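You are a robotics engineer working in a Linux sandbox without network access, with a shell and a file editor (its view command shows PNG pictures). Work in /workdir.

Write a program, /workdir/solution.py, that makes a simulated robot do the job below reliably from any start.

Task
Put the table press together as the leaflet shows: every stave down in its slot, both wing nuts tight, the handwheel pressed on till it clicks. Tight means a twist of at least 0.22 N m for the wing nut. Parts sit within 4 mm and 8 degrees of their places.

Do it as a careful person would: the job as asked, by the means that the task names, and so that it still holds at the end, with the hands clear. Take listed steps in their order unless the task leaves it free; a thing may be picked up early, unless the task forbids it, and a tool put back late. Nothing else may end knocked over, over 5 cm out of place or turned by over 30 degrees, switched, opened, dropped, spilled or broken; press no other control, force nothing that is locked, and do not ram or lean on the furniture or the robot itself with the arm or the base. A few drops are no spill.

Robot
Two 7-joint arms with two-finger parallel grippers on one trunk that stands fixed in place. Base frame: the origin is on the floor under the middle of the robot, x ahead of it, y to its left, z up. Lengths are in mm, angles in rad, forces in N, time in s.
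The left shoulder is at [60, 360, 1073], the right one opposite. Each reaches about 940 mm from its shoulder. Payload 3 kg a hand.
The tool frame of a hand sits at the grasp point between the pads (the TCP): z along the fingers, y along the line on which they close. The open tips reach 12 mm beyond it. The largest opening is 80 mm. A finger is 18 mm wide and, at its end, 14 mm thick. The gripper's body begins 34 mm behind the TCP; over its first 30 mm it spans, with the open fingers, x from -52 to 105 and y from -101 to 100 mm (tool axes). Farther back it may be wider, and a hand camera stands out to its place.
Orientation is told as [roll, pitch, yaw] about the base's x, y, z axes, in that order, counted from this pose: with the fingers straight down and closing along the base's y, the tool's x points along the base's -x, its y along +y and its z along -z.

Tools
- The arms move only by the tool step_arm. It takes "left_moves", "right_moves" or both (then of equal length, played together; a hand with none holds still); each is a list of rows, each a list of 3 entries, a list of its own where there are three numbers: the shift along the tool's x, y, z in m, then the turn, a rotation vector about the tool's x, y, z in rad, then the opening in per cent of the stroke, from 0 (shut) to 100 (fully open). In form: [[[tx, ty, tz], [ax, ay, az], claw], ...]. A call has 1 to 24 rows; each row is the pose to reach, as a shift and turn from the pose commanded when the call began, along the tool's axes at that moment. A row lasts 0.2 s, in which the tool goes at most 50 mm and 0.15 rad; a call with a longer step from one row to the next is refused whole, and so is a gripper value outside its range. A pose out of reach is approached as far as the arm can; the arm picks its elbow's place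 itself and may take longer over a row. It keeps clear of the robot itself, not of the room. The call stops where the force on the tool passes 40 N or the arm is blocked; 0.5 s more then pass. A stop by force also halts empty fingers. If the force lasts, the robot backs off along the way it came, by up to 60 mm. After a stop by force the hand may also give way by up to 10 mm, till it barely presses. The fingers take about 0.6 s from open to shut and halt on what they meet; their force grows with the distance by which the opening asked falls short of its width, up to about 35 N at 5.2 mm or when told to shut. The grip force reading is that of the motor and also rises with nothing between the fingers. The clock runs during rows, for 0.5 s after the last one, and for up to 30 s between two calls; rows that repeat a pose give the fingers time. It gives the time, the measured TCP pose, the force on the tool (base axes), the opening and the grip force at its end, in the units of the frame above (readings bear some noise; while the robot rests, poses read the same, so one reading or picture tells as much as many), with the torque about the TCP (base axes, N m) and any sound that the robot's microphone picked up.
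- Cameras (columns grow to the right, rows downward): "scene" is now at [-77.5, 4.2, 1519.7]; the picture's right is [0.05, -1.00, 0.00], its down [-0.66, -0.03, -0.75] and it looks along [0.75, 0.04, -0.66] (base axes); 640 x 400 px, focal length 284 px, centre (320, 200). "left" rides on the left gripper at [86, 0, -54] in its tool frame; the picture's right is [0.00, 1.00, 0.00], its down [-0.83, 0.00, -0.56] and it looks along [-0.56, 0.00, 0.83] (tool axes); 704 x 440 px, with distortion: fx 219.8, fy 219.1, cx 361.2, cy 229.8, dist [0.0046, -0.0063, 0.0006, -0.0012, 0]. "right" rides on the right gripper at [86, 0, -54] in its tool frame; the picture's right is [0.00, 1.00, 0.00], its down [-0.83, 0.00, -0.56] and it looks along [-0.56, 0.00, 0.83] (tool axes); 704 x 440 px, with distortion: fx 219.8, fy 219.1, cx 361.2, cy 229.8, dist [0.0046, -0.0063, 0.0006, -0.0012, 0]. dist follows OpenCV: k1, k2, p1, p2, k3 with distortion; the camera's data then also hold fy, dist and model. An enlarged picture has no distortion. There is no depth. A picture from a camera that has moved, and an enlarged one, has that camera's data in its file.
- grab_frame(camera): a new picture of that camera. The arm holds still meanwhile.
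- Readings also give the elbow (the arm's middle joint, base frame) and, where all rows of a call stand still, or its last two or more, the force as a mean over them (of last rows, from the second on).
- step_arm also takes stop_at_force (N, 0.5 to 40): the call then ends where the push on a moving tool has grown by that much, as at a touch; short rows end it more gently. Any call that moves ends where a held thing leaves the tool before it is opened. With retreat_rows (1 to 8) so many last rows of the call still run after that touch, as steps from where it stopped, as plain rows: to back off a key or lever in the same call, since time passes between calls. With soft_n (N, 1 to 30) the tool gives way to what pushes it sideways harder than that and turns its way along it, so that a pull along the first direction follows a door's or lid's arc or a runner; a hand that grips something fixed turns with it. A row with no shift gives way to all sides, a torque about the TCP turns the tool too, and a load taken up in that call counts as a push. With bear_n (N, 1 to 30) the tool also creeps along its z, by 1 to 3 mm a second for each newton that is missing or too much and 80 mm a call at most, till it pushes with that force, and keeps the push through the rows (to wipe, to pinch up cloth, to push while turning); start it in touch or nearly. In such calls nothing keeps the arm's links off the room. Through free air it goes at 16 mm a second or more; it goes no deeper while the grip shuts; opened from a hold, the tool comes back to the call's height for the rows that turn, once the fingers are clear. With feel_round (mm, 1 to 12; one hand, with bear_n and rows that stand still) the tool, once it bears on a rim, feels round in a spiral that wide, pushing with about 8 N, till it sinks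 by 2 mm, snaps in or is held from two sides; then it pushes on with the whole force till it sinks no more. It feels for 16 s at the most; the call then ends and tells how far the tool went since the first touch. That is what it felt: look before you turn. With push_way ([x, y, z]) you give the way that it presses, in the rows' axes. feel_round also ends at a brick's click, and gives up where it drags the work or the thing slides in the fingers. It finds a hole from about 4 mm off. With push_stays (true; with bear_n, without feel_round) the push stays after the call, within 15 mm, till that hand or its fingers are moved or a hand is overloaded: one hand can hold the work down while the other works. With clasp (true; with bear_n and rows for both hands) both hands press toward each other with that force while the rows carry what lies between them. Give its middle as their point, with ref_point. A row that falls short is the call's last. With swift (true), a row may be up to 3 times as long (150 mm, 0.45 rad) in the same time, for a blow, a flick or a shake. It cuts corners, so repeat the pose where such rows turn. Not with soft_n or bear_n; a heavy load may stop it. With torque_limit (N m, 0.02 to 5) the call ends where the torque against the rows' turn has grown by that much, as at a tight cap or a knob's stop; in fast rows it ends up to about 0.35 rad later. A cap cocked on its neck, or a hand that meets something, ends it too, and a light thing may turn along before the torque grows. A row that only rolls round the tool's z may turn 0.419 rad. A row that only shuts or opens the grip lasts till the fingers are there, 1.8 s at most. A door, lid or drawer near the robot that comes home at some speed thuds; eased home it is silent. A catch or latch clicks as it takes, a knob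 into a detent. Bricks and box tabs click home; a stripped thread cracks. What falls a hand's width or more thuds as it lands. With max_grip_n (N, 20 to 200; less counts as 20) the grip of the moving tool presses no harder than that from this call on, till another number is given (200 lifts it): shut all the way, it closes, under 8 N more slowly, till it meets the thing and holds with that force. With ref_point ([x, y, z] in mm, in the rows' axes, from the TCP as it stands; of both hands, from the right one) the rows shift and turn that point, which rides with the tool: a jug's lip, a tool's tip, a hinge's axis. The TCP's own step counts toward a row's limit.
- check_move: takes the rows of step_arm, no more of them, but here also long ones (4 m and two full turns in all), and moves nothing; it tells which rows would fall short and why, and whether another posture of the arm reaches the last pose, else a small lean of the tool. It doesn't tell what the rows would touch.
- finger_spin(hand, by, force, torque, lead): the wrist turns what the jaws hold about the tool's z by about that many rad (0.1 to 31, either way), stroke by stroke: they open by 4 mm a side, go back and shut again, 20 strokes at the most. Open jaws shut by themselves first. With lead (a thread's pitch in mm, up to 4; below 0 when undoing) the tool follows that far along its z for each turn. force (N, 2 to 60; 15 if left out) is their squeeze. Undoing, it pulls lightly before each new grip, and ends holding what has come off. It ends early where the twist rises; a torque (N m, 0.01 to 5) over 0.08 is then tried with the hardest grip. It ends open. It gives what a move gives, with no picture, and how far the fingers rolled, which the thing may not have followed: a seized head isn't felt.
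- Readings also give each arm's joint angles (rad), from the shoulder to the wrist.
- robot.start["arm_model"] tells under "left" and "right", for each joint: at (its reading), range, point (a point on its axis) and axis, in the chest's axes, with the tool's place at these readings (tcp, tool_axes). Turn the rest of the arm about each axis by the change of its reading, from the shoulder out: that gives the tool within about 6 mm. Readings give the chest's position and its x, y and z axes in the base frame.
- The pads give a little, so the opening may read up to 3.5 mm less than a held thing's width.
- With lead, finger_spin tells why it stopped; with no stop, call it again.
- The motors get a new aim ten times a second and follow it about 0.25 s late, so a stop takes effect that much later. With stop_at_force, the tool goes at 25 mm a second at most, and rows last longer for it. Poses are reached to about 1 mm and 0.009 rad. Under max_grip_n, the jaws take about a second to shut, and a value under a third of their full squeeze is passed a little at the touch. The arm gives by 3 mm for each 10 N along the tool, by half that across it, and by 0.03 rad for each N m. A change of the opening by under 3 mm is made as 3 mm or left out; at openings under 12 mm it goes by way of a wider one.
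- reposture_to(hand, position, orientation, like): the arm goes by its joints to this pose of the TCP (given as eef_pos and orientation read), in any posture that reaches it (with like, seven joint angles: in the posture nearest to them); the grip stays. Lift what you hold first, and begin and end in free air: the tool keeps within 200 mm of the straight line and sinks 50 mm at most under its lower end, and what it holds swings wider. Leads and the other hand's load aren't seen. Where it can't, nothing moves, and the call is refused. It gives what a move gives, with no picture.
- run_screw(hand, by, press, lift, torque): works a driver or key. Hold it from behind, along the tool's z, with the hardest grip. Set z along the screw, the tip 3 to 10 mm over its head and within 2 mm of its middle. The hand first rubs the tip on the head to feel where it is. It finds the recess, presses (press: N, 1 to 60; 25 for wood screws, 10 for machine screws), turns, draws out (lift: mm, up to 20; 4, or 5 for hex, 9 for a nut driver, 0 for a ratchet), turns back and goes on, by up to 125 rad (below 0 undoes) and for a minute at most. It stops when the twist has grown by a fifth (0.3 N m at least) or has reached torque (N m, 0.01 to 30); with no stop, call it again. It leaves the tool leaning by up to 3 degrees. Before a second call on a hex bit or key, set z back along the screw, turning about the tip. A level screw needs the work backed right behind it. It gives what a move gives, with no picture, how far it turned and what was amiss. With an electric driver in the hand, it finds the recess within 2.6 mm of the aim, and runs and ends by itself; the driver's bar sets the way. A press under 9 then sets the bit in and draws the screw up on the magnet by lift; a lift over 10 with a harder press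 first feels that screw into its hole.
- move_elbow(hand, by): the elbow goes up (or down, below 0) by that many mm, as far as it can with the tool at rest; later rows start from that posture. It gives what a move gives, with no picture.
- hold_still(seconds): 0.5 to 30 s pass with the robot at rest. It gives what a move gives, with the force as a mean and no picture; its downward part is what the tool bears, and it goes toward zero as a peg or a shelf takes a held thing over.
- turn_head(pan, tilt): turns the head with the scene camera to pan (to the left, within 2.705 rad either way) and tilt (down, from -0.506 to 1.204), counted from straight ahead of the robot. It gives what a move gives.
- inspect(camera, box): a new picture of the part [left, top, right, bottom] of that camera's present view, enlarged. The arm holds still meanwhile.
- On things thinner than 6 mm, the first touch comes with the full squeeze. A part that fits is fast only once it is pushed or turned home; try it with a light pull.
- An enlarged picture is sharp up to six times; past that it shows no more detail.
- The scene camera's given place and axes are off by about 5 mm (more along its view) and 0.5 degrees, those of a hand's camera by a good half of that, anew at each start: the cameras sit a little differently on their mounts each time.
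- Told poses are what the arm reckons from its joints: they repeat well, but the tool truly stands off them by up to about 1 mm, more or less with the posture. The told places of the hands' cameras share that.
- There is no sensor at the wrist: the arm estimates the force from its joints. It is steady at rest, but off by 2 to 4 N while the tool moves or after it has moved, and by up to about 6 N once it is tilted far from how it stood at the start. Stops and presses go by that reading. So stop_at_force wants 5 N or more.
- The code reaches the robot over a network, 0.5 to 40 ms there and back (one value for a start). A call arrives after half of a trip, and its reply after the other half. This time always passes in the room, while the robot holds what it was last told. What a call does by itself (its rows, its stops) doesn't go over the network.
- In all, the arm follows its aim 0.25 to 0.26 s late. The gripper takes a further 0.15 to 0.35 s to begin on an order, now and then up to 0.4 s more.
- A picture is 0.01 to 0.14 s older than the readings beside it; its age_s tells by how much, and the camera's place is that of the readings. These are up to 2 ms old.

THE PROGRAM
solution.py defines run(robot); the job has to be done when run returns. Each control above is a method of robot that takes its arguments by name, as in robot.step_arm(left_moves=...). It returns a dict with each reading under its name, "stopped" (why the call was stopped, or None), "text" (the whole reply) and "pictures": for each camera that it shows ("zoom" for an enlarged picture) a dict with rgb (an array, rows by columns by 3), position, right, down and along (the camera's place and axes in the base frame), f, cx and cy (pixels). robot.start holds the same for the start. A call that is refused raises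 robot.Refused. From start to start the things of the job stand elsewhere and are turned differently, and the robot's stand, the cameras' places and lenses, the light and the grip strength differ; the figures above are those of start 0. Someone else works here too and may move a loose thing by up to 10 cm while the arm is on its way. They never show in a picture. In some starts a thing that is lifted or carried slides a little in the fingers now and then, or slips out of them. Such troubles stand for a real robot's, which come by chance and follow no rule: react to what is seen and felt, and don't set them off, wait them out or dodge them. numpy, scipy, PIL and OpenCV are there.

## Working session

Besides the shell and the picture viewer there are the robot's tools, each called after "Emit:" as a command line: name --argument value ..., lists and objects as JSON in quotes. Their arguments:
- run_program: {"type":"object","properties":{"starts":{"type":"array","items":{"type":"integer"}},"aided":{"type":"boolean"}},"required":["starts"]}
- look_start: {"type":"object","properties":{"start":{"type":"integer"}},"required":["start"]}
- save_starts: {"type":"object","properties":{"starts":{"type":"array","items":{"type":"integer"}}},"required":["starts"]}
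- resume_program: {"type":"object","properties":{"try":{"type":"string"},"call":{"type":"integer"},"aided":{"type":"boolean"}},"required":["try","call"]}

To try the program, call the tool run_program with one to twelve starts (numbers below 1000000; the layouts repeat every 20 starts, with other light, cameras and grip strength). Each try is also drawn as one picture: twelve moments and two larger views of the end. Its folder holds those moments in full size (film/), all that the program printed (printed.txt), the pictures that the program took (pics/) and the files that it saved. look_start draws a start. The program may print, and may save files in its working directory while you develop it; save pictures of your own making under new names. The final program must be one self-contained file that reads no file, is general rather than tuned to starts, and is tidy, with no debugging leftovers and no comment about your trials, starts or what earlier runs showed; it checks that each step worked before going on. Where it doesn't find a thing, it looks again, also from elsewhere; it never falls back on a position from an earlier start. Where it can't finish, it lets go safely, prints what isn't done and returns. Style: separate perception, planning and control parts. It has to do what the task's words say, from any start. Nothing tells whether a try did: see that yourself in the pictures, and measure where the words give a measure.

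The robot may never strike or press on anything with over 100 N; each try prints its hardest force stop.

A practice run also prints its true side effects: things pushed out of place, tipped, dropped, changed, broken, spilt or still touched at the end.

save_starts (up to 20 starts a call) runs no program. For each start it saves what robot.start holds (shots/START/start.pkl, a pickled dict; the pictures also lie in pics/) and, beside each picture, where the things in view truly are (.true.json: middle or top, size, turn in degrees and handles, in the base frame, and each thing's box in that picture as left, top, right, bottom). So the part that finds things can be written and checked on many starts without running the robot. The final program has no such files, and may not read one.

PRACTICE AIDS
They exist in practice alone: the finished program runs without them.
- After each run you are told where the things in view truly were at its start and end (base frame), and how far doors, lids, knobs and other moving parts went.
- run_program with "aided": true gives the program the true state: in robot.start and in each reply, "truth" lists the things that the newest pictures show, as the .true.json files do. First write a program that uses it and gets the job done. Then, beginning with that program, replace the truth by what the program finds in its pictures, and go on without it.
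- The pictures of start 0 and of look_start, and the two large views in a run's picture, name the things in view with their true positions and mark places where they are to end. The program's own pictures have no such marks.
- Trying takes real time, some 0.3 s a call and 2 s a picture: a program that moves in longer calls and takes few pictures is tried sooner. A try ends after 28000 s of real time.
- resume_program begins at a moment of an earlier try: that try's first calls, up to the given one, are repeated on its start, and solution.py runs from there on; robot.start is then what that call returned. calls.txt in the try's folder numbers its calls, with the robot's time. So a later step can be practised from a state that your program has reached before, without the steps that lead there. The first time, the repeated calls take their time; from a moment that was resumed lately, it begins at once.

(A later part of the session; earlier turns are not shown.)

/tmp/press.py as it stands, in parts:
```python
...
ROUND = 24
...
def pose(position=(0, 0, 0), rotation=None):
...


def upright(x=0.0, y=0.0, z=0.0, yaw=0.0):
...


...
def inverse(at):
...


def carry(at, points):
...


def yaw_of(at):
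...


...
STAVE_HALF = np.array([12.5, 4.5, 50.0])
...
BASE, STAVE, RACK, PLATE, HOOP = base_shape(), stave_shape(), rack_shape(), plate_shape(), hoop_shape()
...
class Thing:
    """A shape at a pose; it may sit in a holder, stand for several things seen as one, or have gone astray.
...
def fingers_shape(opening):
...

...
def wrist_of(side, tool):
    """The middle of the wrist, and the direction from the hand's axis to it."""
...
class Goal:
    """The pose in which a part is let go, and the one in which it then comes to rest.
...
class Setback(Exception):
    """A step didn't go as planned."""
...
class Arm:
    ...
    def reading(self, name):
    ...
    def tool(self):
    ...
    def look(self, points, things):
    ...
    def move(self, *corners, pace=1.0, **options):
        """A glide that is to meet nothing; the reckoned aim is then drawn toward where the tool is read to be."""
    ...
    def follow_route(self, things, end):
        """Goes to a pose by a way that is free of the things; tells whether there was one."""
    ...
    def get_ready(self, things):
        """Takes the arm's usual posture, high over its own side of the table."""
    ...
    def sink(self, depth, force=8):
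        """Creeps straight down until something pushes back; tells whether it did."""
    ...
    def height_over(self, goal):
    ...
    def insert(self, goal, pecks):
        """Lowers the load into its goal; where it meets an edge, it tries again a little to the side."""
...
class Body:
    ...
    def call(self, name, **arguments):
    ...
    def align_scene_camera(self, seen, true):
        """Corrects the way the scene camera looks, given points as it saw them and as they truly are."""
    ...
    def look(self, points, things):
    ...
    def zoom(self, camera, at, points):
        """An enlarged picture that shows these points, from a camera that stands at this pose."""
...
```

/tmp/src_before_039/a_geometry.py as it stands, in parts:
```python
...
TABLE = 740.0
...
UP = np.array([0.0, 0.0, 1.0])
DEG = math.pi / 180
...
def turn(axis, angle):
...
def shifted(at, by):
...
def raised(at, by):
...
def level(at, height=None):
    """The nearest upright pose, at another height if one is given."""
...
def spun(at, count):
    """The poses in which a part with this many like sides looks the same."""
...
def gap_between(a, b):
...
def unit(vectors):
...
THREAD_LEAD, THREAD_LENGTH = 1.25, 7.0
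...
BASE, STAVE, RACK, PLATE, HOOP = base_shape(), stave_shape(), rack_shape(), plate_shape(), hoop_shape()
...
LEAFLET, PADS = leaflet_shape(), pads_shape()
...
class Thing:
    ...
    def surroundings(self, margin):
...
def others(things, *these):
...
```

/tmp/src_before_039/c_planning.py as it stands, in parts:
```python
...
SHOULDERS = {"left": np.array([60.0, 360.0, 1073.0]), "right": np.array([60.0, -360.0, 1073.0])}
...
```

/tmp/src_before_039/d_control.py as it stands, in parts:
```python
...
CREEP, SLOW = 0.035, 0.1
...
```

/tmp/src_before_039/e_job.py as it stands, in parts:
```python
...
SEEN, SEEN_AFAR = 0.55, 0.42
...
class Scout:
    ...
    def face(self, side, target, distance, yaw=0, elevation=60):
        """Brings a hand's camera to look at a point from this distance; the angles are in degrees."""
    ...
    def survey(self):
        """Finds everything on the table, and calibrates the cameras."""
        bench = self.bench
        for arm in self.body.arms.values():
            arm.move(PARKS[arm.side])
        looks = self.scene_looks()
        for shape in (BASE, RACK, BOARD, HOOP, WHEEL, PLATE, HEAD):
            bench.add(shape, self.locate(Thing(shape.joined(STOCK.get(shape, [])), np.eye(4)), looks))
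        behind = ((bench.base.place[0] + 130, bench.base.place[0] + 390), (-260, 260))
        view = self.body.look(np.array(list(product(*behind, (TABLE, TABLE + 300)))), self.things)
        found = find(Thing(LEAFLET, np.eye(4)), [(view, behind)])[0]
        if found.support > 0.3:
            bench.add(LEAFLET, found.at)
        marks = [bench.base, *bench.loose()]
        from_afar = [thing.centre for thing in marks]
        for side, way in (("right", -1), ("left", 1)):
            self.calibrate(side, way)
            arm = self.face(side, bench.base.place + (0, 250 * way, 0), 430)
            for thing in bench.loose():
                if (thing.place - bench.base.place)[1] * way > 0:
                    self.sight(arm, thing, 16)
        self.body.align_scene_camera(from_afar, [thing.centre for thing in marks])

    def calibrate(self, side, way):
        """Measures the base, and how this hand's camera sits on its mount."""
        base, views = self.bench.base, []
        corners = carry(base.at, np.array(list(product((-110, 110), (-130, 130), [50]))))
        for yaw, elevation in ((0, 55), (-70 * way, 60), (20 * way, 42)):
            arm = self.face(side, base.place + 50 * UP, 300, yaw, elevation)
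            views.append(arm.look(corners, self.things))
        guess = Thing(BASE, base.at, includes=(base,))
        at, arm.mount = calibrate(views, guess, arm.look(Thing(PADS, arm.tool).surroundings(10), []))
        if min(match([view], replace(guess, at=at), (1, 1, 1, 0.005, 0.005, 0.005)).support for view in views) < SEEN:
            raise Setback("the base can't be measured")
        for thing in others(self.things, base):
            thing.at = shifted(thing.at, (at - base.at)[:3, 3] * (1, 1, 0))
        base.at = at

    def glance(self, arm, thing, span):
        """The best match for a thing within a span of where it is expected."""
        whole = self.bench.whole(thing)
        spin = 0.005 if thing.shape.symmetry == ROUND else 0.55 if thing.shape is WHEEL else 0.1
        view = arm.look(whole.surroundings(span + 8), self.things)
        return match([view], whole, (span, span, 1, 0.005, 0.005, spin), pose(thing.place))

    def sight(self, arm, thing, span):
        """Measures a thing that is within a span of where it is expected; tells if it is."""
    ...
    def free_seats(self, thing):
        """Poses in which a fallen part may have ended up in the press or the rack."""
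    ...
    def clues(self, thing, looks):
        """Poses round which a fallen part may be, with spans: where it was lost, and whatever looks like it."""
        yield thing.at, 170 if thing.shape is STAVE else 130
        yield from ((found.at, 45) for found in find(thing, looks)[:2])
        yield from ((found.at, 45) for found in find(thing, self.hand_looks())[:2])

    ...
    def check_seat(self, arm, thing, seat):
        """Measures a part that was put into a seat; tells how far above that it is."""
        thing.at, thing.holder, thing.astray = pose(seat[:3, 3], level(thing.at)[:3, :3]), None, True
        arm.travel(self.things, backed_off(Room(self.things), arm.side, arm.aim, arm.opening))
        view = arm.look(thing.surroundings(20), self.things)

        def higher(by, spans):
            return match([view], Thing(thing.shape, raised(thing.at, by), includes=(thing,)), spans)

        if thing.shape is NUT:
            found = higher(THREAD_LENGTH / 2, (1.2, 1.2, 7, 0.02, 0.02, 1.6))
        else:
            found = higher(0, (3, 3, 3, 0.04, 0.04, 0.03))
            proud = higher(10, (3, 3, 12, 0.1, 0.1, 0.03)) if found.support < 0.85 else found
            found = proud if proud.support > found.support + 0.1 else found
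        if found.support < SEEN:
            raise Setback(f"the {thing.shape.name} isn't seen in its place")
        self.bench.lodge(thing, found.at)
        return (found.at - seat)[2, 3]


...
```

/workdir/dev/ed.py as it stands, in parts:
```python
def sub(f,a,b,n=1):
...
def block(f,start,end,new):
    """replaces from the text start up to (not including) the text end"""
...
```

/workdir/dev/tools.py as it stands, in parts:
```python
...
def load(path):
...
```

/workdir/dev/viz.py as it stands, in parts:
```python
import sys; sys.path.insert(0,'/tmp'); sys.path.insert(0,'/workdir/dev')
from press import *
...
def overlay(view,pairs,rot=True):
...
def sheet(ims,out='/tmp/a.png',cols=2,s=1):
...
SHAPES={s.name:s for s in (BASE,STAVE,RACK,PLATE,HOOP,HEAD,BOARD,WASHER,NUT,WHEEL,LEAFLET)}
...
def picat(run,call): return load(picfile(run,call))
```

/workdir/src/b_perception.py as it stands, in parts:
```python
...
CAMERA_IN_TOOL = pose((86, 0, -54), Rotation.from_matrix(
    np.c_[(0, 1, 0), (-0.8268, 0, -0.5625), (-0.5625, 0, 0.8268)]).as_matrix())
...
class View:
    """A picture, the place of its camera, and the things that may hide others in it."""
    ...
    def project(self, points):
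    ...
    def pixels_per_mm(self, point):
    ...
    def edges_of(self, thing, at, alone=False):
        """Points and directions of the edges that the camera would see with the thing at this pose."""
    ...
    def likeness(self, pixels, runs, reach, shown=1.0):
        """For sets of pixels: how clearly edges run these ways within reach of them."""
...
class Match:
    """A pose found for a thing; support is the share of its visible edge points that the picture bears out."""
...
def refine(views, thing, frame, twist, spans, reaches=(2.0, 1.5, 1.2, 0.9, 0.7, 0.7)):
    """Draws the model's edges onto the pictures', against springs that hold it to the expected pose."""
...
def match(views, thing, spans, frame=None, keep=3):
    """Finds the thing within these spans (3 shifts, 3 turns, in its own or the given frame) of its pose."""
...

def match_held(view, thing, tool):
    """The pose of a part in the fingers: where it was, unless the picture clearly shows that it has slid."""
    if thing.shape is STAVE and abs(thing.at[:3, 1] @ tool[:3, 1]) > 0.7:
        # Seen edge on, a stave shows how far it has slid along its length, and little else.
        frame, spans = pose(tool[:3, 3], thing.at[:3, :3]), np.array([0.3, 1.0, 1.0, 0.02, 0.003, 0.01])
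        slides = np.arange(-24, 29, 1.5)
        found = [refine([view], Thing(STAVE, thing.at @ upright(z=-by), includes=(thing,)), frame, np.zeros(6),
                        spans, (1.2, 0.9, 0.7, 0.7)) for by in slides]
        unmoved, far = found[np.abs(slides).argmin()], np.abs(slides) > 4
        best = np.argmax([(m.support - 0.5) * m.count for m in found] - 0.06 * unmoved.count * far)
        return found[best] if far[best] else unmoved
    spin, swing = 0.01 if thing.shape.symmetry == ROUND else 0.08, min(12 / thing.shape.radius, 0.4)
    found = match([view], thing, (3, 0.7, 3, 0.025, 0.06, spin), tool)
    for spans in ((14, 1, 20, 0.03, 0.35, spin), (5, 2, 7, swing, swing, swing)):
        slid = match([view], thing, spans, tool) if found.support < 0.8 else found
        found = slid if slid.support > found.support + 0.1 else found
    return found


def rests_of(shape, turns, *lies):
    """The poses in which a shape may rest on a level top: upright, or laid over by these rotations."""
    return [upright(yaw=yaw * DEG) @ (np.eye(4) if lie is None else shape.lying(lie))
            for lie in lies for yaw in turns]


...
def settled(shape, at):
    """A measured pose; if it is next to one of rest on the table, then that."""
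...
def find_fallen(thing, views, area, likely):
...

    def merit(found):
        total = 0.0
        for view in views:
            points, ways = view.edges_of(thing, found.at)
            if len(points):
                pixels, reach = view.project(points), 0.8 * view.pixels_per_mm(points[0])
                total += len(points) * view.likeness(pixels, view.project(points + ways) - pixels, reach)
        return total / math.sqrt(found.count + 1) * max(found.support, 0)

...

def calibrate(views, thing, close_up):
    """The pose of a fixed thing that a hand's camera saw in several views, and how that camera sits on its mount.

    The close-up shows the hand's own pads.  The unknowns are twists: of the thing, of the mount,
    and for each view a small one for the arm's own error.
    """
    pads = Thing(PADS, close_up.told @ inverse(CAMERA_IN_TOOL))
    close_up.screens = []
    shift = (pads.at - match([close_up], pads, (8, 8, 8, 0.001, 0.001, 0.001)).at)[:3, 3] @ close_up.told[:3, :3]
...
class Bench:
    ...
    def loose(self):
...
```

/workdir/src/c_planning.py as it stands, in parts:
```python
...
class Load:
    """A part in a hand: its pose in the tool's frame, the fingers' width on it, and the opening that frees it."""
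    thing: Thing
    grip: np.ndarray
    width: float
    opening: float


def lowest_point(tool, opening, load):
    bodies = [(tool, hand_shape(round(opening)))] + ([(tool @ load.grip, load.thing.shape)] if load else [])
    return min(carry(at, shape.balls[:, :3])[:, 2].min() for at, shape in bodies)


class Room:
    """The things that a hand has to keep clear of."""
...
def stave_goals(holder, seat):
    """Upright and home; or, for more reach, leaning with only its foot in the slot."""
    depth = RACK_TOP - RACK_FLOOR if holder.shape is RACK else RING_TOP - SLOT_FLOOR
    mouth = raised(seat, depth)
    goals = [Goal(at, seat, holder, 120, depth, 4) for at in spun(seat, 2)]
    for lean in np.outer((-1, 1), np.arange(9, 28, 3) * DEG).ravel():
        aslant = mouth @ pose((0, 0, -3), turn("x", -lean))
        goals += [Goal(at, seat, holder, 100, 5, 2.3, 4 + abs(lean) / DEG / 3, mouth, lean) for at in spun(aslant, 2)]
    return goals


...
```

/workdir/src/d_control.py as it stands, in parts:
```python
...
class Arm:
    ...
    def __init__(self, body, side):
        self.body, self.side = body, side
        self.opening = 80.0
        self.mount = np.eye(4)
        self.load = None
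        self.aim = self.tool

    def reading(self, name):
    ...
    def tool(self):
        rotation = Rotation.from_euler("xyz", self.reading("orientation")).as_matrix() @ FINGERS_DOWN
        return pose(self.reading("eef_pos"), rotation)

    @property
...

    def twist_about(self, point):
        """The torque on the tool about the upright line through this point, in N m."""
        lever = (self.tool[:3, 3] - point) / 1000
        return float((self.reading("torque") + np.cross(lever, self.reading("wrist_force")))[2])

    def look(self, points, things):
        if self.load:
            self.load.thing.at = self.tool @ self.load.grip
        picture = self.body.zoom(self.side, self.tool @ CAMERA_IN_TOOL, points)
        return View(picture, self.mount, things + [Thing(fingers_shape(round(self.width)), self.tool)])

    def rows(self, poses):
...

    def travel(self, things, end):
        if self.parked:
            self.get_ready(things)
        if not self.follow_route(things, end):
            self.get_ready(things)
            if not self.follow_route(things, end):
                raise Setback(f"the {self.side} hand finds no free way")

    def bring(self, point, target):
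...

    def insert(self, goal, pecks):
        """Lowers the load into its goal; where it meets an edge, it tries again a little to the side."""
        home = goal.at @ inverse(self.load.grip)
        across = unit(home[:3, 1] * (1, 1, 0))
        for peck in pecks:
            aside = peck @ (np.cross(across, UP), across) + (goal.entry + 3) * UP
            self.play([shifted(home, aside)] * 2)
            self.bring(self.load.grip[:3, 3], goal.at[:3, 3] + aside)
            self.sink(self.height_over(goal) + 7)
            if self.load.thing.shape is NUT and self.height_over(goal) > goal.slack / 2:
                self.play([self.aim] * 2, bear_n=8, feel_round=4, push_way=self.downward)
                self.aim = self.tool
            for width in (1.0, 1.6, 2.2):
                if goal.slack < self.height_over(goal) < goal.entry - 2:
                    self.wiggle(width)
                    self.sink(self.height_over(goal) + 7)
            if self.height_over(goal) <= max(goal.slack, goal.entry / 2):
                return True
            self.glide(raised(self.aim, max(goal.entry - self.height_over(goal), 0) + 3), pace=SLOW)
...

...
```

```bash
cd /workdir; python3 - <<'E'
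import sys; sys.path.insert(0,'/workdir/dev')
from ed import *
block('b','    def merit(found):','def calibrate(','''    def clarity(found):
        total = 0.0
        for view in views:
            points, ways = view.edges_of(thing, found.at)
            if len(points):
                pixels, reach = view.project(points), 0.8 * view.pixels_per_mm(points[0])
                total += len(points) * view.likeness(pixels, view.project(points + ways) - pixels, reach)
        return total / (found.count + 1)

    best = max(matches, key=lambda m: clarity(m) * math.sqrt(m.count) * max(m.support, 0), default=Match(thing.at))
    return replace(best, at=settled(thing.shape, best.at), support=min(best.support, clarity(best) + 0.2))


''')
block('b','def match_held(','def rests_of(','''def match_edge_on(view, stave, tool):
    """A stave in the fingers shows its narrow side: how far it has slid along its length, and little else."""
    def fit(at):
        return refine([view], Thing(STAVE, at, includes=(stave,)), pose(tool[:3, 3], at[:3, :3]), np.zeros(6),
                      np.array([0.3, 1.0, 1.0, 0.02, 0.003, 0.01]), (1.2, 0.9, 0.7, 0.7))

    aside = max((0, -1.2, 1.2, -2.4, 2.4), key=lambda y: fit(stave.at @ upright(y=y)).support - 0.03 * abs(y))
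    slides = np.arange(-24, 29, 1.5)
    found = [fit(stave.at @ upright(y=aside, z=-by)) for by in slides]
    unmoved, far = found[np.abs(slides).argmin()], np.abs(slides) > 4
    best = np.argmax([(m.support - 0.5) * m.count for m in found] - 0.06 * unmoved.count * far)
    return found[best] if far[best] else unmoved


def match_held(view, thing, tool):
    """The pose of a part in the fingers: where it was, unless the picture clearly shows that it has slid."""
    if thing.shape is STAVE and abs(thing.at[:3, 1] @ tool[:3, 1]) > 0.7:
        return match_edge_on(view, thing, tool)
    spin, swing = 0.01 if thing.shape.symmetry == ROUND else 0.08, min(12 / thing.shape.radius, 0.4)
    found = match([view], thing, (3, 0.7, 3, 0.025, 0.06, spin), tool)
    for spans in ((14, 1, 20, 0.03, 0.35, spin), (5, 2, 7, swing, swing, swing)):
        slid = match([view], thing, spans, tool) if found.support < 0.8 else found
        found = slid if slid.support > found.support + 0.1 else found
    if thing.shape.symmetry > 2:
        found.at = found.at @ upright(yaw=-yaw_of(inverse(thing.at) @ found.at))
    return found


''')
E
python3 dev/build.py -; cat > /tmp/h2.py <<'E'
import sys; sys.path.insert(0,'/workdir/dev')
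from viz import *
for run in sys.argv[1:]:
    H=pickle.load(open(f'/workdir/runs/{run}/held.pkl','rb')); out=[]; S=[]
    for h in H:
        if h['name']!='stave': continue
        p=picat(run,h['call']); v=View(p,np.eye(4),[]); v.at=h['cam']
        v.screens=[Thing(SHAPES[n],at) for n,at in h['screens']]+[Thing(fingers_shape(round(h['width'])),h['tool'])]
        t=Thing(STAVE,h['at']); m=match_held(v,t,h['tool'])
        c=carry(m.at,STAVE.centre); T=min((t for t in h['truth'] if t['name']=='stave'),key=lambda t:np.linalg.norm(t['centre']-c))
        dz=(T['centre']-c)@m.at[:3,2]; d=(inverse(h['found'])@m.at)[:3,3]; S.append((h['support'],m.support))
        if abs(dz)>2.5 or np.abs(d).max()>0.5: out.append(f"{h['call']}: s {h['support']:.2f}>{m.support:.2f} d{d.round(1)} dz={dz:.1f}")
    print(run,np.mean(S,0),np.min(S,0),'; '.join(out),flush=True)
E
(python3 /tmp/h2.py 037_start11{1,2,3,4,5} 031_start10{1,2,3} > /tmp/o1 & python3 /tmp/h2.py 037_start11{6,7,8,9} 037_start120 031_start10{4,5,6,7} > /tmp/o2; wait); cat /tmp/o1 /tmp/o2
```

```text
037_start111 [0.81 0.82] [0.53 0.62] 
037_start112 [0.85 0.88] [0.55 0.65] 184: s 0.55>0.88 d[ 0.   0.5 -0. ] dz=0.8
037_start113 [0.81 0.87] [0.6  0.66] 257: s 0.74>0.78 d[-0.1 -1.3  9. ] dz=0.5; 260: s 0.96>0.89 d[-0.  -0.8 -1.5] dz=3.3; 288: s 0.60>0.79 d[-0.  -1.3  0.2] dz=-0.2; 291: s 0.65>0.79 d[ 0.  -1.2  0. ] dz=0.9; 345: s 0.88>0.88 d[0. 0. 0.] dz=-5.3
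037_start114 [0.78 0.83] [0.49 0.58] 117: s 0.49>0.99 d[-0.  -1.2 -0. ] dz=1.2; 120: s 0.51>0.95 d[ 0.  -1.3  0. ] dz=1.2; 145: s 0.76>0.76 d[0. 0. 0.] dz=2.6; 148: s 0.61>0.61 d[0. 0. 0.] dz=2.7; 262: s 0.89>0.93 d[ 0. -1.  0.] dz=0.5
037_start115 [0.86 0.87] [0.61 0.61] 
031_start101 [0.84 0.84] [0.65 0.65] 
031_start102 [0.77 0.84] [0.42 0.57] 79: s 0.84>0.84 d[0. 0. 0.] dz=2.7; 129: s 0.96>0.96 d[0. 0. 0.] dz=2.5; 151: s 0.86>0.86 d[0. 0. 0.] dz=3.2; 154: s 0.88>0.88 d[0. 0. 0.] dz=3.3; 175: s 0.84>0.84 d[0. 0. 0.] dz=2.7; 178: s 0.89>0.89 d[0. 0. 0.] dz=2.5; 220: s 0.58>0.63 d[-0.  -0.3 -0.1] dz=-30.5; 223: s 0.42>0.74 d[ 0.  -0.4 -0.1] dz=-30.5; 248: s 0.54>0.90 d[  0.   -0.3 -21.1] dz=-5.2; 251: s 0.43>0.87 d[  0.   -0.2 -19.5] dz=-6.0; 276: s 0.57>0.57 d[0. 0. 0.] dz=-25.8; 279: s 0.57>0.76 d[ 0.  -0.3 -0. ] dz=-25.2; 304: s 1.00>0.99 d[-0.  -0.2 -1.4] dz=-1.4; 307: s 0.95>0.93 d[ 0.1  0.  18. ] dz=-3.2; 310: s 0.82>0.92 d[ 0.   0.2 -0. ] dz=15.4; 313: s 0.84>0.95 d[0.  0.2 0. ] dz=15.0
031_start103 [0.86 0.86] [0.65 0.68] 158: s 0.80>0.80 d[0. 0. 0.] dz=2.8; 238: s 0.98>0.98 d[0. 0. 0.] dz=7.6; 241: s 0.96>0.96 d[0. 0. 0.] dz=6.7; 244: s 0.97>0.97 d[0. 0. 0.] dz=7.4
037_start116 [0.84 0.85] [0.63 0.63] 
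037_start117 [0.86 0.86] [0.65 0.65] 76: s 0.89>0.89 d[0. 0. 0.] dz=-3.5; 79: s 0.76>0.76 d[0. 0. 0.] dz=-3.2; 215: s 0.89>1.00 d[0.3 1.  5.8] dz=0.2
037_start118 [0.41 0.86] [0.29 0.78] 81: s 0.53>0.86 d[-0.  -1.4 -0. ] dz=-15.3; 86: s 0.48>0.91 d[ -0.   -1.5 -15.3] dz=-0.5; 141: s 0.29>0.87 d[ 0.  -1.   7.4] dz=-6.2; 144: s 0.32>0.78 d[-0.  -1.3 -0.2] dz=1.8
037_start119 [0.77 0.81] [0.27 0.5 ] 140: s 0.27>0.79 d[ 0.  -1.2 -0. ] dz=-1.1; 143: s 0.31>0.79 d[-0.  -1.3 -0. ] dz=-1.2; 269: s 0.63>0.73 d[ 0.  -0.6  0. ] dz=-1.8
037_start120 [0.8  0.82] [0.63 0.63] 220: s 0.64>0.94 d[-0.  -0.7  0. ] dz=1.0
031_start104 [0.88 0.89] [0.61 0.61] 226: s 0.98>0.98 d[0. 0. 0.] dz=-13.6; 229: s 0.97>0.97 d[0. 0. 0.] dz=-3.1; 232: s 0.90>0.90 d[0. 0. 0.] dz=-3.1; 235: s 0.83>0.83 d[0. 0. 0.] dz=-2.8; 259: s 0.98>0.98 d[0. 0. 0.] dz=-8.5
031_start105 [0.79 0.8 ] [0.65 0.65] 83: s 0.80>0.77 d[ 0.  -0.2 -4.3] dz=-0.1; 86: s 0.83>0.83 d[0. 0. 0.] dz=-4.6; 89: s 0.80>0.80 d[0. 0. 0.] dz=-5.1; 114: s 0.71>0.71 d[0. 0. 0.] dz=-5.0; 117: s 0.65>0.65 d[0. 0. 0.] dz=-4.1; 142: s 0.78>0.78 d[0. 0. 0.] dz=-4.7; 145: s 0.70>0.70 d[0. 0. 0.] dz=-5.1; 171: s 0.65>0.65 d[0. 0. 0.] dz=-5.9; 349: s 0.66>0.85 d[-0.   1.2  0.1] dz=1.0; 352: s 0.67>0.79 d[-0.   1.3  0. ] dz=1.0; 401: s 0.83>0.83 d[0. 0. 0.] dz=-5.6; 404: s 0.89>0.89 d[0. 0. 0.] dz=-5.3; 407: s 0.88>0.88 d[0. 0. 0.] dz=-5.9
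031_start106 [0.82 0.83] [0.49 0.49] 449: s 0.70>0.75 d[-0.   0.1  0. ] dz=-14.3; 452: s 0.49>0.49 d[0. 0. 0.] dz=-14.5; 477: s 0.68>0.68 d[0. 0. 0.] dz=-14.7; 480: s 0.63>0.63 d[0. 0. 0.] dz=-14.9; 505: s 0.63>0.63 d[0. 0. 0.] dz=-14.7; 508: s 0.56>0.56 d[0. 0. 0.] dz=-14.4; 533: s 0.64>0.79 d[  0.   -0.1 -13.6] dz=9.5
031_start107 [0.8 0.8] [0.59 0.59] 129: s 0.80>0.80 d[0. 0. 0.] dz=2.8
```

```bash
cd /workdir; cat > /tmp/h3.py <<'E'
import sys; sys.path.insert(0,'/workdir/dev')
from viz import *
ims=[]
for a in sys.argv[1:]:
    run,cs=a.split(':')
    H=pickle.load(open(f'/workdir/runs/{run}/held.pkl','rb'))
    for c in cs.split(','):
        h=next(h for h in H if h['call']==int(c))
        p=picat(run,int(c)); v=View(p,np.eye(4),[]); v.at=h['cam']
        v.screens=[Thing(SHAPES[n],at) for n,at in h['screens']]+[Thing(fingers_shape(round(h['width'])),h['tool'])]
        t=Thing(SHAPES[h['name']],h['at']); m=match_held(v,t,h['tool'])
        im=overlay(v,[(t,m.at)]).copy()
        u=v.size-v.project(carry(h['at'],np.array([0,0,50.])))
        x=int(u[0]); im=cv2.resize(im[:,max(x-45,0):x+45].copy(),None,fx=1.6,fy=1.6,interpolation=cv2.INTER_CUBIC)
        cv2.putText(im,run[-3:]+':'+c,(2,20),0,0.6,(255,255,0),2); ims.append(im)
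sheet(ims,cols=12)
E
python3 /tmp/h3.py 037_start113:257,260,345 037_start117:76,215 031_start102:220,248,276,310 031_start103:238 031_start104:226 031_start106:449
```

```text
(no output)
```

View /tmp/a.png

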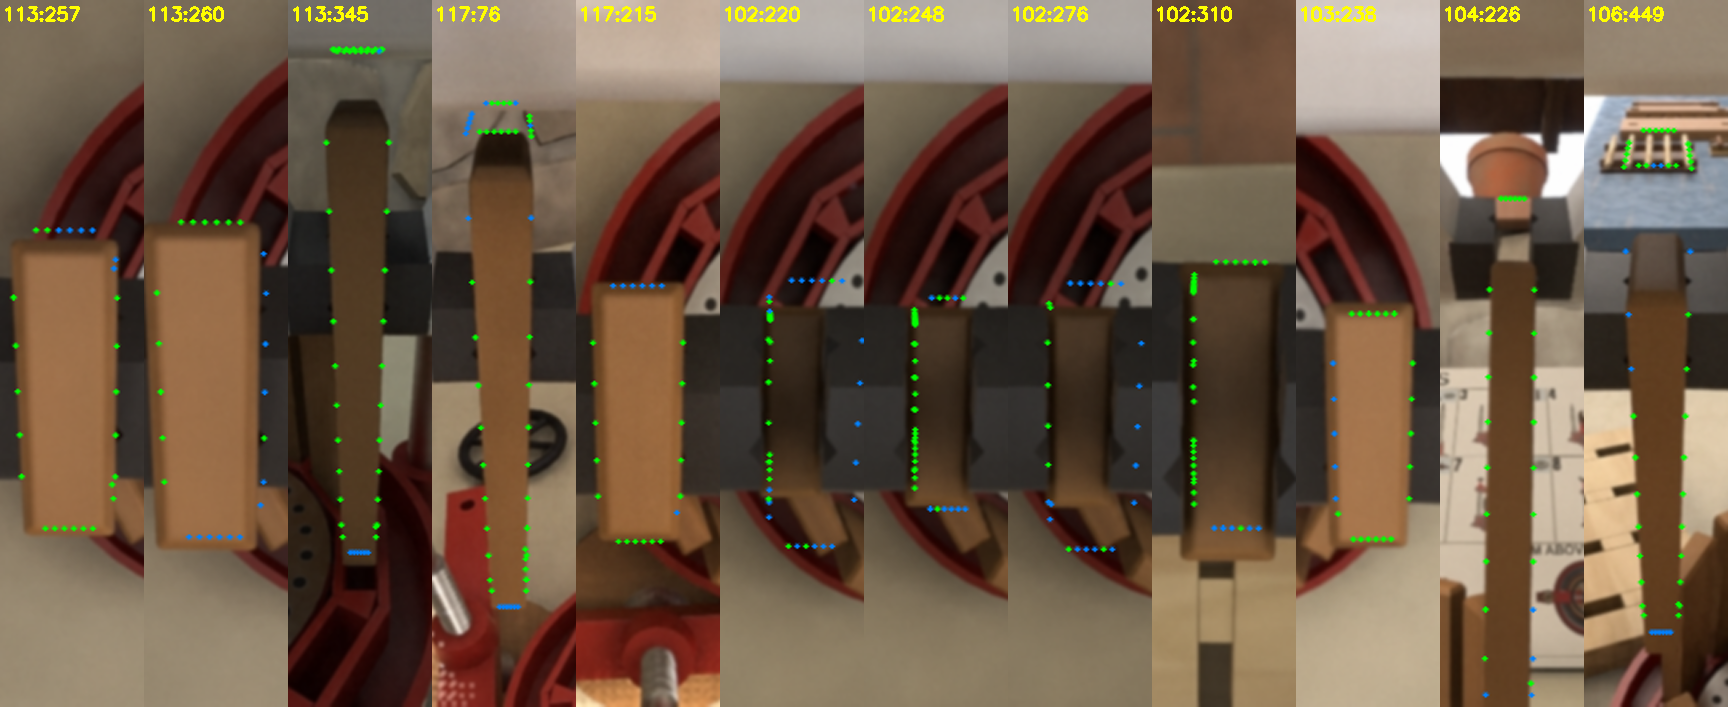

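```bash
cd /workdir; python3 - <<'E'
import sys; sys.path.insert(0,'/workdir/dev')
from ed import *
block('b','def match_edge_on(','def match_held(','''def match_edge_on(view, stave, tool):
    """A stave in the fingers shows its narrow side: how far it has slid along its length, and little else."""
    def fit(at):
        return refine([view], Thing(STAVE, at, includes=(stave,)), pose(tool[:3, 3], at[:3, :3]), np.zeros(6),
                      np.array([0.3, 1.0, 1.0, 0.02, 0.003, 0.01]), (1.2, 0.9, 0.7, 0.7))

    def colours(at):
        spots = np.clip(view.project(carry(at, side)), 0, view.size - 1).astype(int)
        return np.log(view.image[spots[:, 1], spots[:, 0]] + 6)

    eye = carry(inverse(stave.at), view.at[:3, 3])
    side = np.linspace(*((math.copysign(STAVE_HALF[0], eye[0]), 0, z) for z in (1.5, 98.5)), 98)
    aside = max((0, -1.2, 1.2, -2.4, 2.4), key=lambda y: fit(stave.at @ upright(y=y)).support - 0.03 * abs(y))
    slides = np.arange(-24, 29, 1.5)
    found = [fit(stave.at @ upright(y=aside, z=-by)) for by in slides]
    unmoved, far = found[np.abs(slides).argmin()], np.abs(slides) > 4
    wood = np.median(colours(unmoved.at), 0)
    foreign = [(np.linalg.norm(colours(m.at) - wood, axis=1) > 0.35).sum() * (abs(eye[0]) > 30) for m in found]
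    best = np.argmax([(m.support - 0.5) * m.count for m in found] - 0.06 * unmoved.count * far - np.array(foreign))
    return found[best] if far[best] else unmoved


''')
E
python3 dev/build.py -; sed -i 's/if abs(dz)>2.5 or np.abs(d).max()>0.5: out.append(f"{h\[.call.\]}: /if abs(dz)>3 or abs(d[2])>1: out.append(f"{h["call"]}{"E" if abs(carry(inverse(h["at"]),v.at[:3,3])[0])<30 else ""}: /' /tmp/h2.py; sed -i 's/s {h\[.support.\]:.2f}>{m.support:.2f} d{d.round(1)}/d{d[2]:.0f}/' /tmp/h2.py; python3 --version; (python3 /tmp/h2.py 037_start11{1,2,3,4,5} 031_start10{1,2,3,8,9} > /tmp/o1 & python3 /tmp/h2.py 037_start11{6,7,8,9} 037_start120 031_start10{4,5,6,7} 031_start110 > /tmp/o2; wait); cat /tmp/o1 /tmp/o2
```

```text
Python 3.13.15
037_start111 [0.81 0.82] [0.53 0.62] 
037_start112 [0.85 0.86] [0.55 0.49] 297: d-28 dz=29.8
037_start113 [0.81 0.84] [0.6 0.4] 257E: d9 dz=0.5; 260E: d-1 dz=3.3; 320: d-28 dz=30.1; 345: d-6 dz=1.0
037_start114 [0.78 0.82] [0.49 0.47] 338: d-27 dz=28.0
037_start115 [0.86 0.83] [0.61 0.31] 260: d-27 dz=28.0; 285: d-28 dz=28.9
031_start101 [0.84 0.82] [0.65 0.33] 302: d-28 dz=29.5
031_start102 [0.77 0.84] [0.42 0.57] 151: d0 dz=3.2; 154: d0 dz=3.3; 220E: d-0 dz=-30.5; 223E: d-0 dz=-30.5; 248E: d-21 dz=-5.2; 251E: d-20 dz=-6.0; 276E: d0 dz=-25.8; 279E: d-0 dz=-25.2; 304E: d-1 dz=-1.4; 307E: d18 dz=-3.2; 310E: d-0 dz=15.4; 313E: d0 dz=15.0
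031_start103 [0.86 0.85] [0.65 0.53] 238E: d0 dz=7.6; 241E: d0 dz=6.7; 244E: d0 dz=7.4; 273: d-27 dz=28.0
031_start108 [0.76 0.75] [0.49 0.35] 225E: d8 dz=0.2; 277: d-28 dz=29.4
031_start109 [0.79 0.71] [0.48 0.34] 260: d-28 dz=29.7; 378: d-29 dz=29.5; 399: d4 dz=-2.6; 423: d-28 dz=28.3; 468: d-28 dz=29.7; 513: d-28 dz=27.9; 531: d3 dz=-2.3; 561: d-28 dz=29.3; 606: d-29 dz=29.9; 651: d-28 dz=29.0; 696: d-28 dz=29.4; 759: d0 dz=3.1; 789: d-28 dz=30.0; 834: d-28 dz=28.6; 879: d-28 dz=28.8
037_start116 [0.84 0.85] [0.63 0.63] 
037_start117 [0.86 0.83] [0.65 0.33] 76: d-4 dz=0.6; 79: d0 dz=-3.2; 140: d18 dz=-17.7; 215E: d6 dz=0.2; 281: d-29 dz=29.1
037_start118 [0.41 0.81] [0.29 0.76] 81: d-15 dz=-0.3; 86: d-15 dz=-0.5
037_start119 [0.77 0.79] [0.27 0.43] 266: d23 dz=-24.2; 269: d-24 dz=22.6; 491: d-28 dz=27.8; 519: d-27 dz=26.2
037_start120 [0.8  0.81] [0.63 0.44] 277: d-28 dz=29.5
031_start104 [0.88 0.86] [0.61 0.38] 226: d-9 dz=-4.4; 229: d0 dz=-3.1; 232: d0 dz=-3.1; 259: d-3 dz=-5.7; 294: d-25 dz=25.5
031_start105 [0.79 0.79] [0.65 0.65] 83: d-0 dz=-4.3; 86: d0 dz=-4.6; 89: d0 dz=-5.1; 114: d0 dz=-5.0; 117: d0 dz=-4.1; 142: d0 dz=-4.7; 145: d0 dz=-5.1; 171: d0 dz=-5.9; 174: d5 dz=-4.9; 401: d-6 dz=0.2; 404: d0 dz=-5.3; 407: d0 dz=-5.9
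031_start106 [0.82 0.81] [0.49 0.38] 356: d-29 dz=28.9; 449: d-14 dz=-0.7; 452: d-24 dz=9.3; 477: d-12 dz=-2.5; 480: d-24 dz=9.2; 505: d-15 dz=0.1; 508: d-24 dz=9.8; 533: d0 dz=-4.1; 569: d-29 dz=26.9
031_start107 [0.8  0.79] [0.59 0.42] 280: d-28 dz=28.6
031_start110 [0.77 0.78] [0.32 0.28] 236: d-29 dz=-4.1; 239: d0 dz=-17.4; 299: d-27 dz=28.0; 322: d-10 dz=-1.4; 325: d-9 dz=-1.5; 328: d-36 dz=14.2; 353: d-15 dz=1.7; 356: d-9 dz=-3.7; 381: d-14 dz=2.3; 384: d6 dz=-16.7; 410: d0 dz=3.5; 416: d0 dz=3.1
```

```bash
cd /workdir; python3 /tmp/h3.py 037_start112:297 037_start113:320 037_start115:260 037_start117:140,281 037_start119:266,269,491 031_start109:378 031_start110:328,384 031_start106:452
```

```text
(no output)
```

View /tmp/a.png

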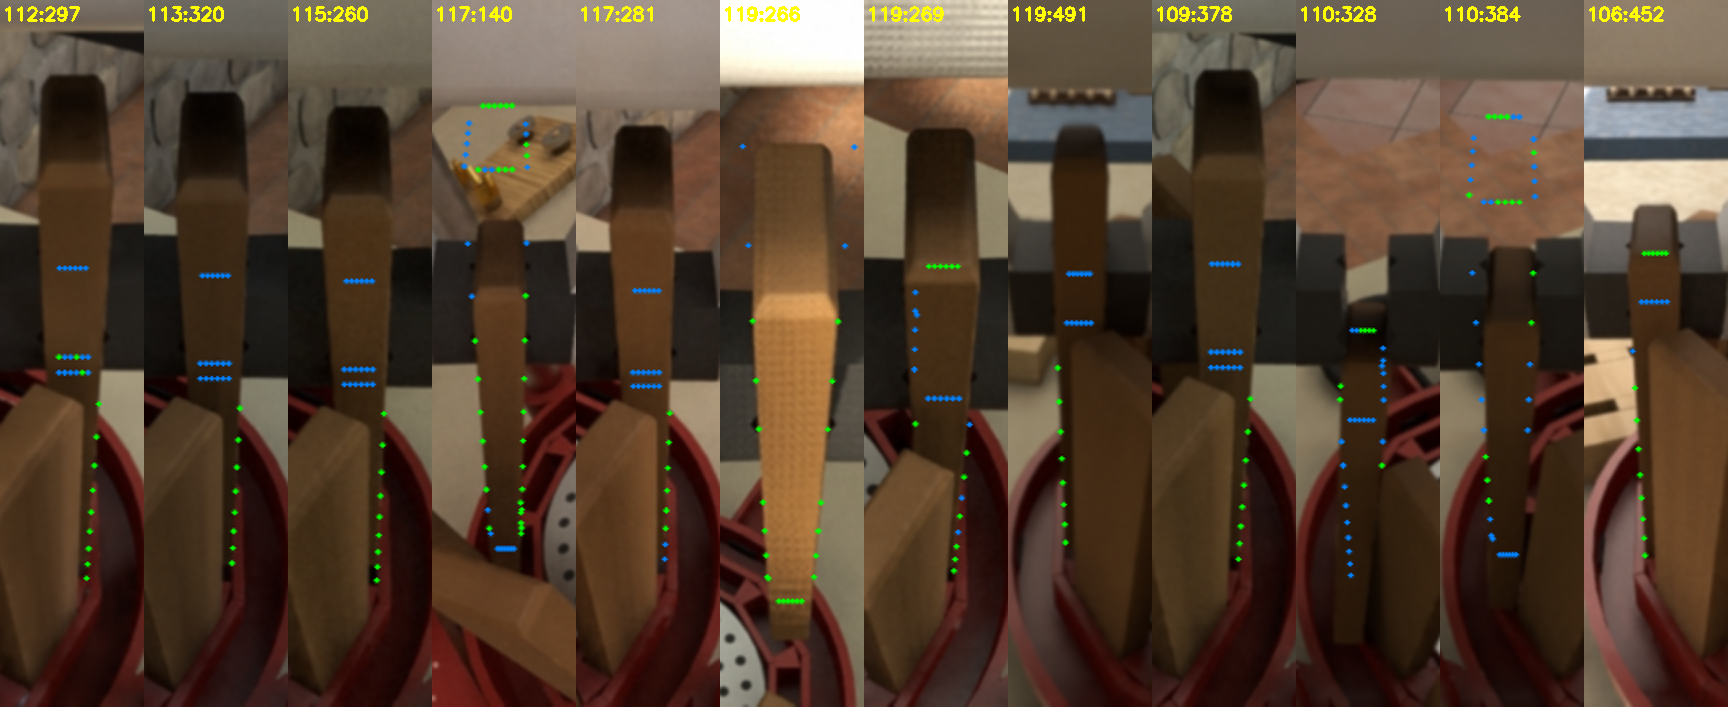

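```bash
cd /workdir; python3 - <<'E'
import sys; sys.path.insert(0,'/workdir/dev')
from ed import *
sub('b','''    def colours(at):
        spots = np.clip(view.project(carry(at, side)), 0, view.size - 1).astype(int)
        return np.log(view.image[spots[:, 1], spots[:, 0]] + 6)
''','''    def tints(at):
        spots = np.clip(view.project(carry(at, side)), 0, view.size - 1).astype(int)
        return np.diff(np.log(view.image[spots[:, 1], spots[:, 0]] + 1))
''')
sub('b','''    wood = np.median(colours(unmoved.at), 0)
    foreign = [(np.linalg.norm(colours(m.at) - wood, axis=1) > 0.35).sum() * (abs(eye[0]) > 30) for m in found]
''','''    wood = np.median(tints(unmoved.at), 0)
    foreign = [(np.linalg.norm(tints(m.at) - wood, axis=1) > 0.22).sum() * 0.7 * (abs(eye[0]) > 30) for m in found]
''')
E
python3 dev/build.py -; (python3 /tmp/h2.py 037_start11{1,2,3,4,5} 031_start10{1,3,8,9} > /tmp/o1 & python3 /tmp/h2.py 037_start11{6,7,8,9} 037_start120 031_start10{4,5,6,7} 031_start110 > /tmp/o2; wait); cat /tmp/o1 /tmp/o2
```

```text
037_start111 [0.81 0.82] [0.53 0.62] 
037_start112 [0.85 0.88] [0.55 0.65] 
037_start113 [0.81 0.86] [0.6  0.66] 257E: d9 dz=0.5; 260E: d-1 dz=3.3; 345: d-6 dz=1.0
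037_start114 [0.78 0.83] [0.49 0.58] 
037_start115 [0.86 0.87] [0.61 0.61] 
031_start101 [0.84 0.84] [0.65 0.65] 
031_start103 [0.86 0.87] [0.65 0.68] 79: d5 dz=-3.9; 238E: d0 dz=7.6; 241E: d0 dz=6.7; 244E: d0 dz=7.4
031_start108 [0.76 0.77] [0.49 0.49] 166: d10 dz=-8.9; 225E: d8 dz=0.2
031_start109 [0.79 0.79] [0.48 0.65] 759: d0 dz=3.1
037_start116 [0.84 0.85] [0.63 0.63] 
037_start117 [0.86 0.86] [0.65 0.65] 76: d0 dz=-3.5; 79: d0 dz=-3.2; 215E: d6 dz=0.2
037_start118 [0.41 0.81] [0.29 0.76] 81: d-15 dz=-0.3; 86: d-15 dz=-0.5
037_start119 [0.77 0.81] [0.27 0.5 ] 
037_start120 [0.8  0.82] [0.63 0.63] 
031_start104 [0.88 0.89] [0.61 0.61] 226: d-4 dz=-9.2; 229: d0 dz=-3.1; 232: d0 dz=-3.1; 259: d0 dz=-8.5
031_start105 [0.79 0.8 ] [0.65 0.65] 83: d-0 dz=-4.3; 86: d0 dz=-4.6; 89: d0 dz=-5.1; 114: d0 dz=-5.0; 117: d0 dz=-4.1; 142: d0 dz=-4.7; 145: d0 dz=-5.1; 171: d0 dz=-5.9; 401: d0 dz=-5.6; 404: d0 dz=-5.3; 407: d0 dz=-5.9
031_start106 [0.82 0.85] [0.49 0.67] 449: d-14 dz=-0.7; 452: d-15 dz=0.5; 477: d-14 dz=-1.0; 480: d-15 dz=0.4; 505: d-15 dz=0.1; 508: d-15 dz=0.5; 533: d0 dz=-4.1
031_start107 [0.8 0.8] [0.59 0.59] 
031_start110 [0.77 0.8 ] [0.32 0.34] 236: d-27 dz=-5.6; 239: d0 dz=-17.4; 322: d0 dz=-11.5; 325: d-9 dz=-1.5; 328: d-21 dz=-1.1; 353: d-15 dz=1.7; 356: d-16 dz=3.8; 381: d-14 dz=2.3; 384: d-15 dz=4.2; 410: d0 dz=3.5; 416: d0 dz=3.1
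```

```bash
cd /workdir; python3 - <<'E'
import sys; sys.path.insert(0,'/workdir/dev')
from ed import *
sub('b','''    foreign = [(np.linalg.norm(tints(m.at) - wood, axis=1) > 0.22).sum() * 0.7 * (abs(eye[0]) > 30) for m in found]
    best = np.argmax([(m.support - 0.5) * m.count for m in found] - 0.06 * unmoved.count * far - np.array(foreign))
''','''    foreign = np.array([(np.linalg.norm(tints(m.at) - wood, axis=1) > 0.22).sum() for m in found]) * (abs(eye[0]) > 30)
    doubts = 0.7 * foreign + 0.06 * unmoved.count * far + 0.4 * np.maximum(-slides, 0)
    best = np.argmax([(m.support - 0.5) * m.count for m in found] - doubts)
''')
# leaning goals
sub('c','''        aslant = mouth @ pose((0, 0, -3), turn("x", -lean))
        goals += [Goal(at, seat, holder, 100, 5, 2.3, 4 + abs(lean) / DEG / 3, mouth, lean) for at in spun(aslant, 2)]
''','''        wedged = 0.22 * (29 - abs(lean) / DEG)
        aslant = raised(mouth @ pose((0, 0, -3), turn("x", -lean)), -wedged)
        entry = wedged + 3 * math.cos(lean) + STAVE_HALF[1] * abs(math.sin(lean))
        goals += [Goal(at, seat, holder, 100, entry, entry / 2, 4 + abs(lean) / DEG / 3, mouth, lean)
                  for at in spun(aslant, 2)]
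''')
sub('c','''    """A part in a hand: its pose in the tool's frame, the fingers' width on it, and the opening that frees it."""
    thing: Thing
    grip: np.ndarray
    width: float
    opening: float
''','''    """A part in a hand: its pose in the tool's frame, the fingers' width on it, and the opening that frees it."""
    thing: Thing
    grip: np.ndarray
    width: float
    opening: float

    def __post_init__(self):
        self.first_grip = self.grip

    @property
    def slid(self):
        return gap_between(self.grip, self.first_grip) > 3
''')
block('d','    def insert(self, goal, pecks):','            aside = peck','''    def feel_length(self, goal):
        """Sets a stave's foot on the rim of its slot, which tells how far it has slid in the fingers."""
        across = unit(goal.at[:3, 1] * (1, 1, 0))
        aside = 3.5 * across * math.copysign(1, across @ goal.at[:3, 2])
        above = raised(shifted(goal.at @ inverse(self.load.grip), aside), max(self.height_over(goal), 0) + goal.entry)
        self.move(raised(self.aim, (above - self.aim)[2, 3]), above, pace=0.2)
        if self.sink(self.height_over(goal) + 12):
            self.load.grip = self.load.grip @ upright(z=(goal.entry - self.height_over(goal)) / goal.at[2, 2])
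        self.move(raised(self.aim, 4), pace=SLOW)

    def insert(self, goal, pecks):
        """Lowers the load into its goal; where it meets an edge, it tries again a little to the side."""
        doubtful = 0 if self.load.slid else 1
        for count, peck in enumerate(pecks):
            if self.load.thing.shape is STAVE and count == doubtful:
                self.feel_length(goal)
            home = goal.at @ inverse(self.load.grip)
            across = unit(home[:3, 1] * (1, 1, 0))
''')
# bias and elbow
sub('d','''        self.mount = np.eye(4)
        self.load = None
''','''        self.mount = np.eye(4)
        self.bias = np.zeros(3)
        self.load = None
''')
sub('d','''        return pose(self.reading("eef_pos"), rotation)
''','''        return pose(self.reading("eef_pos") + self.bias, rotation)
''')
sub('d','''        picture = self.body.zoom(self.side, self.tool @ CAMERA_IN_TOOL, points)
''','''        picture = self.body.zoom(self.side, self.tool @ CAMERA_IN_TOOL, points)
        picture = dict(picture, position=picture["position"] + self.bias)
''')
sub('d','''    def travel(self, things, end):
        if self.parked:
            self.get_ready(things)
        if not self.follow_route(things, end):
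            self.get_ready(things)
            if not self.follow_route(things, end):
                raise Setback(f"the {self.side} hand finds no free way")
''','''    def lift_elbow(self):
        """Brings the elbow back over the line from shoulder to wrist, where the plans take it to be."""
        shoulder = SHOULDERS[self.side]
        across = unit(np.cross(wrist_of(self.side, self.aim)[0] - shoulder, UP))
        if not self.parked and abs(across @ (self.reading("elbow") - shoulder)) > 60:
            self.body.call("move_elbow", hand=self.side, by=200)
            self.aim = self.tool

    def travel(self, things, end):
        if self.parked:
            self.get_ready(things)
        if not self.follow_route(things, end):
            self.get_ready(things)
            if not self.follow_route(things, end):
                raise Setback(f"the {self.side} hand finds no free way")
        self.lift_elbow()
''')
block('e','        for side, way in (("right", -1), ("left", 1)):','    def glance(','''        for side, way in (("right", -1), ("left", 1)):
            arm, at = self.calibrate(side, way)
            if side == "right":
                for thing in others(self.things, bench.base):
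                    thing.at = shifted(thing.at, (at[:3, 3] - bench.base.place) * (1, 1, 0))
                bench.base.at = level(at, TABLE)
            bench.base.at = bench.base.at @ upright(yaw=yaw_of(inverse(bench.base.at) @ at) / 2)
            arm.adopt(bench.base.place - at[:3, 3])
            self.face(side, bench.base.place + (0, 250 * way, 0), 430)
            for thing in bench.loose():
                if (thing.place - bench.base.place)[1] * way > 0:
                    self.sight(arm, thing, 16)
        self.body.align_scene_camera(from_afar, [thing.centre for thing in marks])

    def calibrate(self, side, way):
        """Measures how a hand's camera sits on its mount; gives the arm, and the base's pose as that arm reckons it."""
        base, views = self.bench.base, []
        corners = carry(base.at, np.array(list(product((-110, 110), (-130, 130), [50]))))
        for yaw, elevation in ((0, 55), (-70 * way, 60), (20 * way, 42)):
            arm = self.face(side, base.place + 50 * UP, 300, yaw, elevation)
            views.append(arm.look(corners, self.things))
        guess = Thing(BASE, base.at, includes=(base,))
        at, arm.mount = calibrate(views, guess, arm.look(Thing(PADS, arm.tool).surroundings(10), []))
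        if min(match([view], replace(guess, at=at), (1, 1, 1, 0.005, 0.005, 0.005)).support for view in views) < SEEN:
            raise Setback("the base can't be measured")
        return arm, at

''')
sub('d','''    def twist_about(self, point):''','''    def adopt(self, shift):
        """From now on adds a shift to this arm's own reckoning, so that both arms agree on where things are."""
        self.bias, self.aim = self.bias + shift, shifted(self.aim, shift)

    def twist_about(self, point):''')
sub('e','''        yield thing.at, 170 if thing.shape is STAVE else 130
''','''        if any(gap_between(thing.at, seat) < 12 for seat in self.free_seats(thing)):
            yield thing.at, 20
        yield thing.at, 170 if thing.shape is STAVE else 130
''')
sub('e','''            found = higher(THREAD_LENGTH / 2, (1.2, 1.2, 7, 0.02, 0.02, 1.6))
''','''            found = max((higher(THREAD_LENGTH / 2, (span, span, 7, 0.02, 0.02, 1.6)) for span in (1.2, 3.5)),
                        key=lambda found: min(found.support, 0.8))
''')
E
sed -n '/^class Thing/,/^def hand_shape/p' src/a_geometry.py | tail -45; grep -n "def recover" -A16 src/e_job.py | head -5
```

```text
class Thing:
    """A shape at a pose; it may sit in a holder, stand for several things seen as one, or have gone astray.

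    Its misses are the arms and tool poses with which a transfer of it has failed.
    """
    shape: Shape
    at: np.ndarray
    holder: "Thing" = None
    includes: tuple = ()
    astray: bool = False
    misses: list = field(default_factory=list)

    @property
    def place(self):
        return self.at[:3, 3]

    @property
    def centre(self):
        return carry(self.at, self.shape.centre)

    @property
    def toppled(self):
        return lean_of(self.at) > 6 * DEG

    def sits_in(self, seat):
        """Whether it is down in a seat; a wing nut may be anywhere on its thread."""
        offset, play = (self.at - seat)[:3, 3], THREAD_LENGTH + 4 if self.shape is NUT else 3.2
        return np.hypot(*offset[:2]) < 4 and abs(offset[2]) < play and not self.toppled

    def balls(self):
        return np.c_[carry(self.at, self.shape.balls[:, :3]), self.shape.balls[:, 3]]

    def surroundings(self, margin):
        points = carry(self.at, self.shape.edges[:, :3])
        return np.vstack([points + step for step in np.vstack([np.eye(3), -np.eye(3)]) * margin])


def others(things, *these):
    return [thing for thing in things if thing not in these]


@lru_cache(maxsize=None)
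def hand_shape(opening):
127:    def recover(self, thing, guess, half):
128-        """Searches round a guessed pose for a part that may lie anyhow, then from nearer; tells if it is found."""
129-        for span, distance, least in ((half, 340, SEEN_AFAR), (20, 150 + 2 * thing.shape.radius, SEEN)):
130-            middle = carry(guess, thing.shape.centre)
131-            middle[2] = min(middle[2], TABLE + 30 if span > 50 else math.inf)
```

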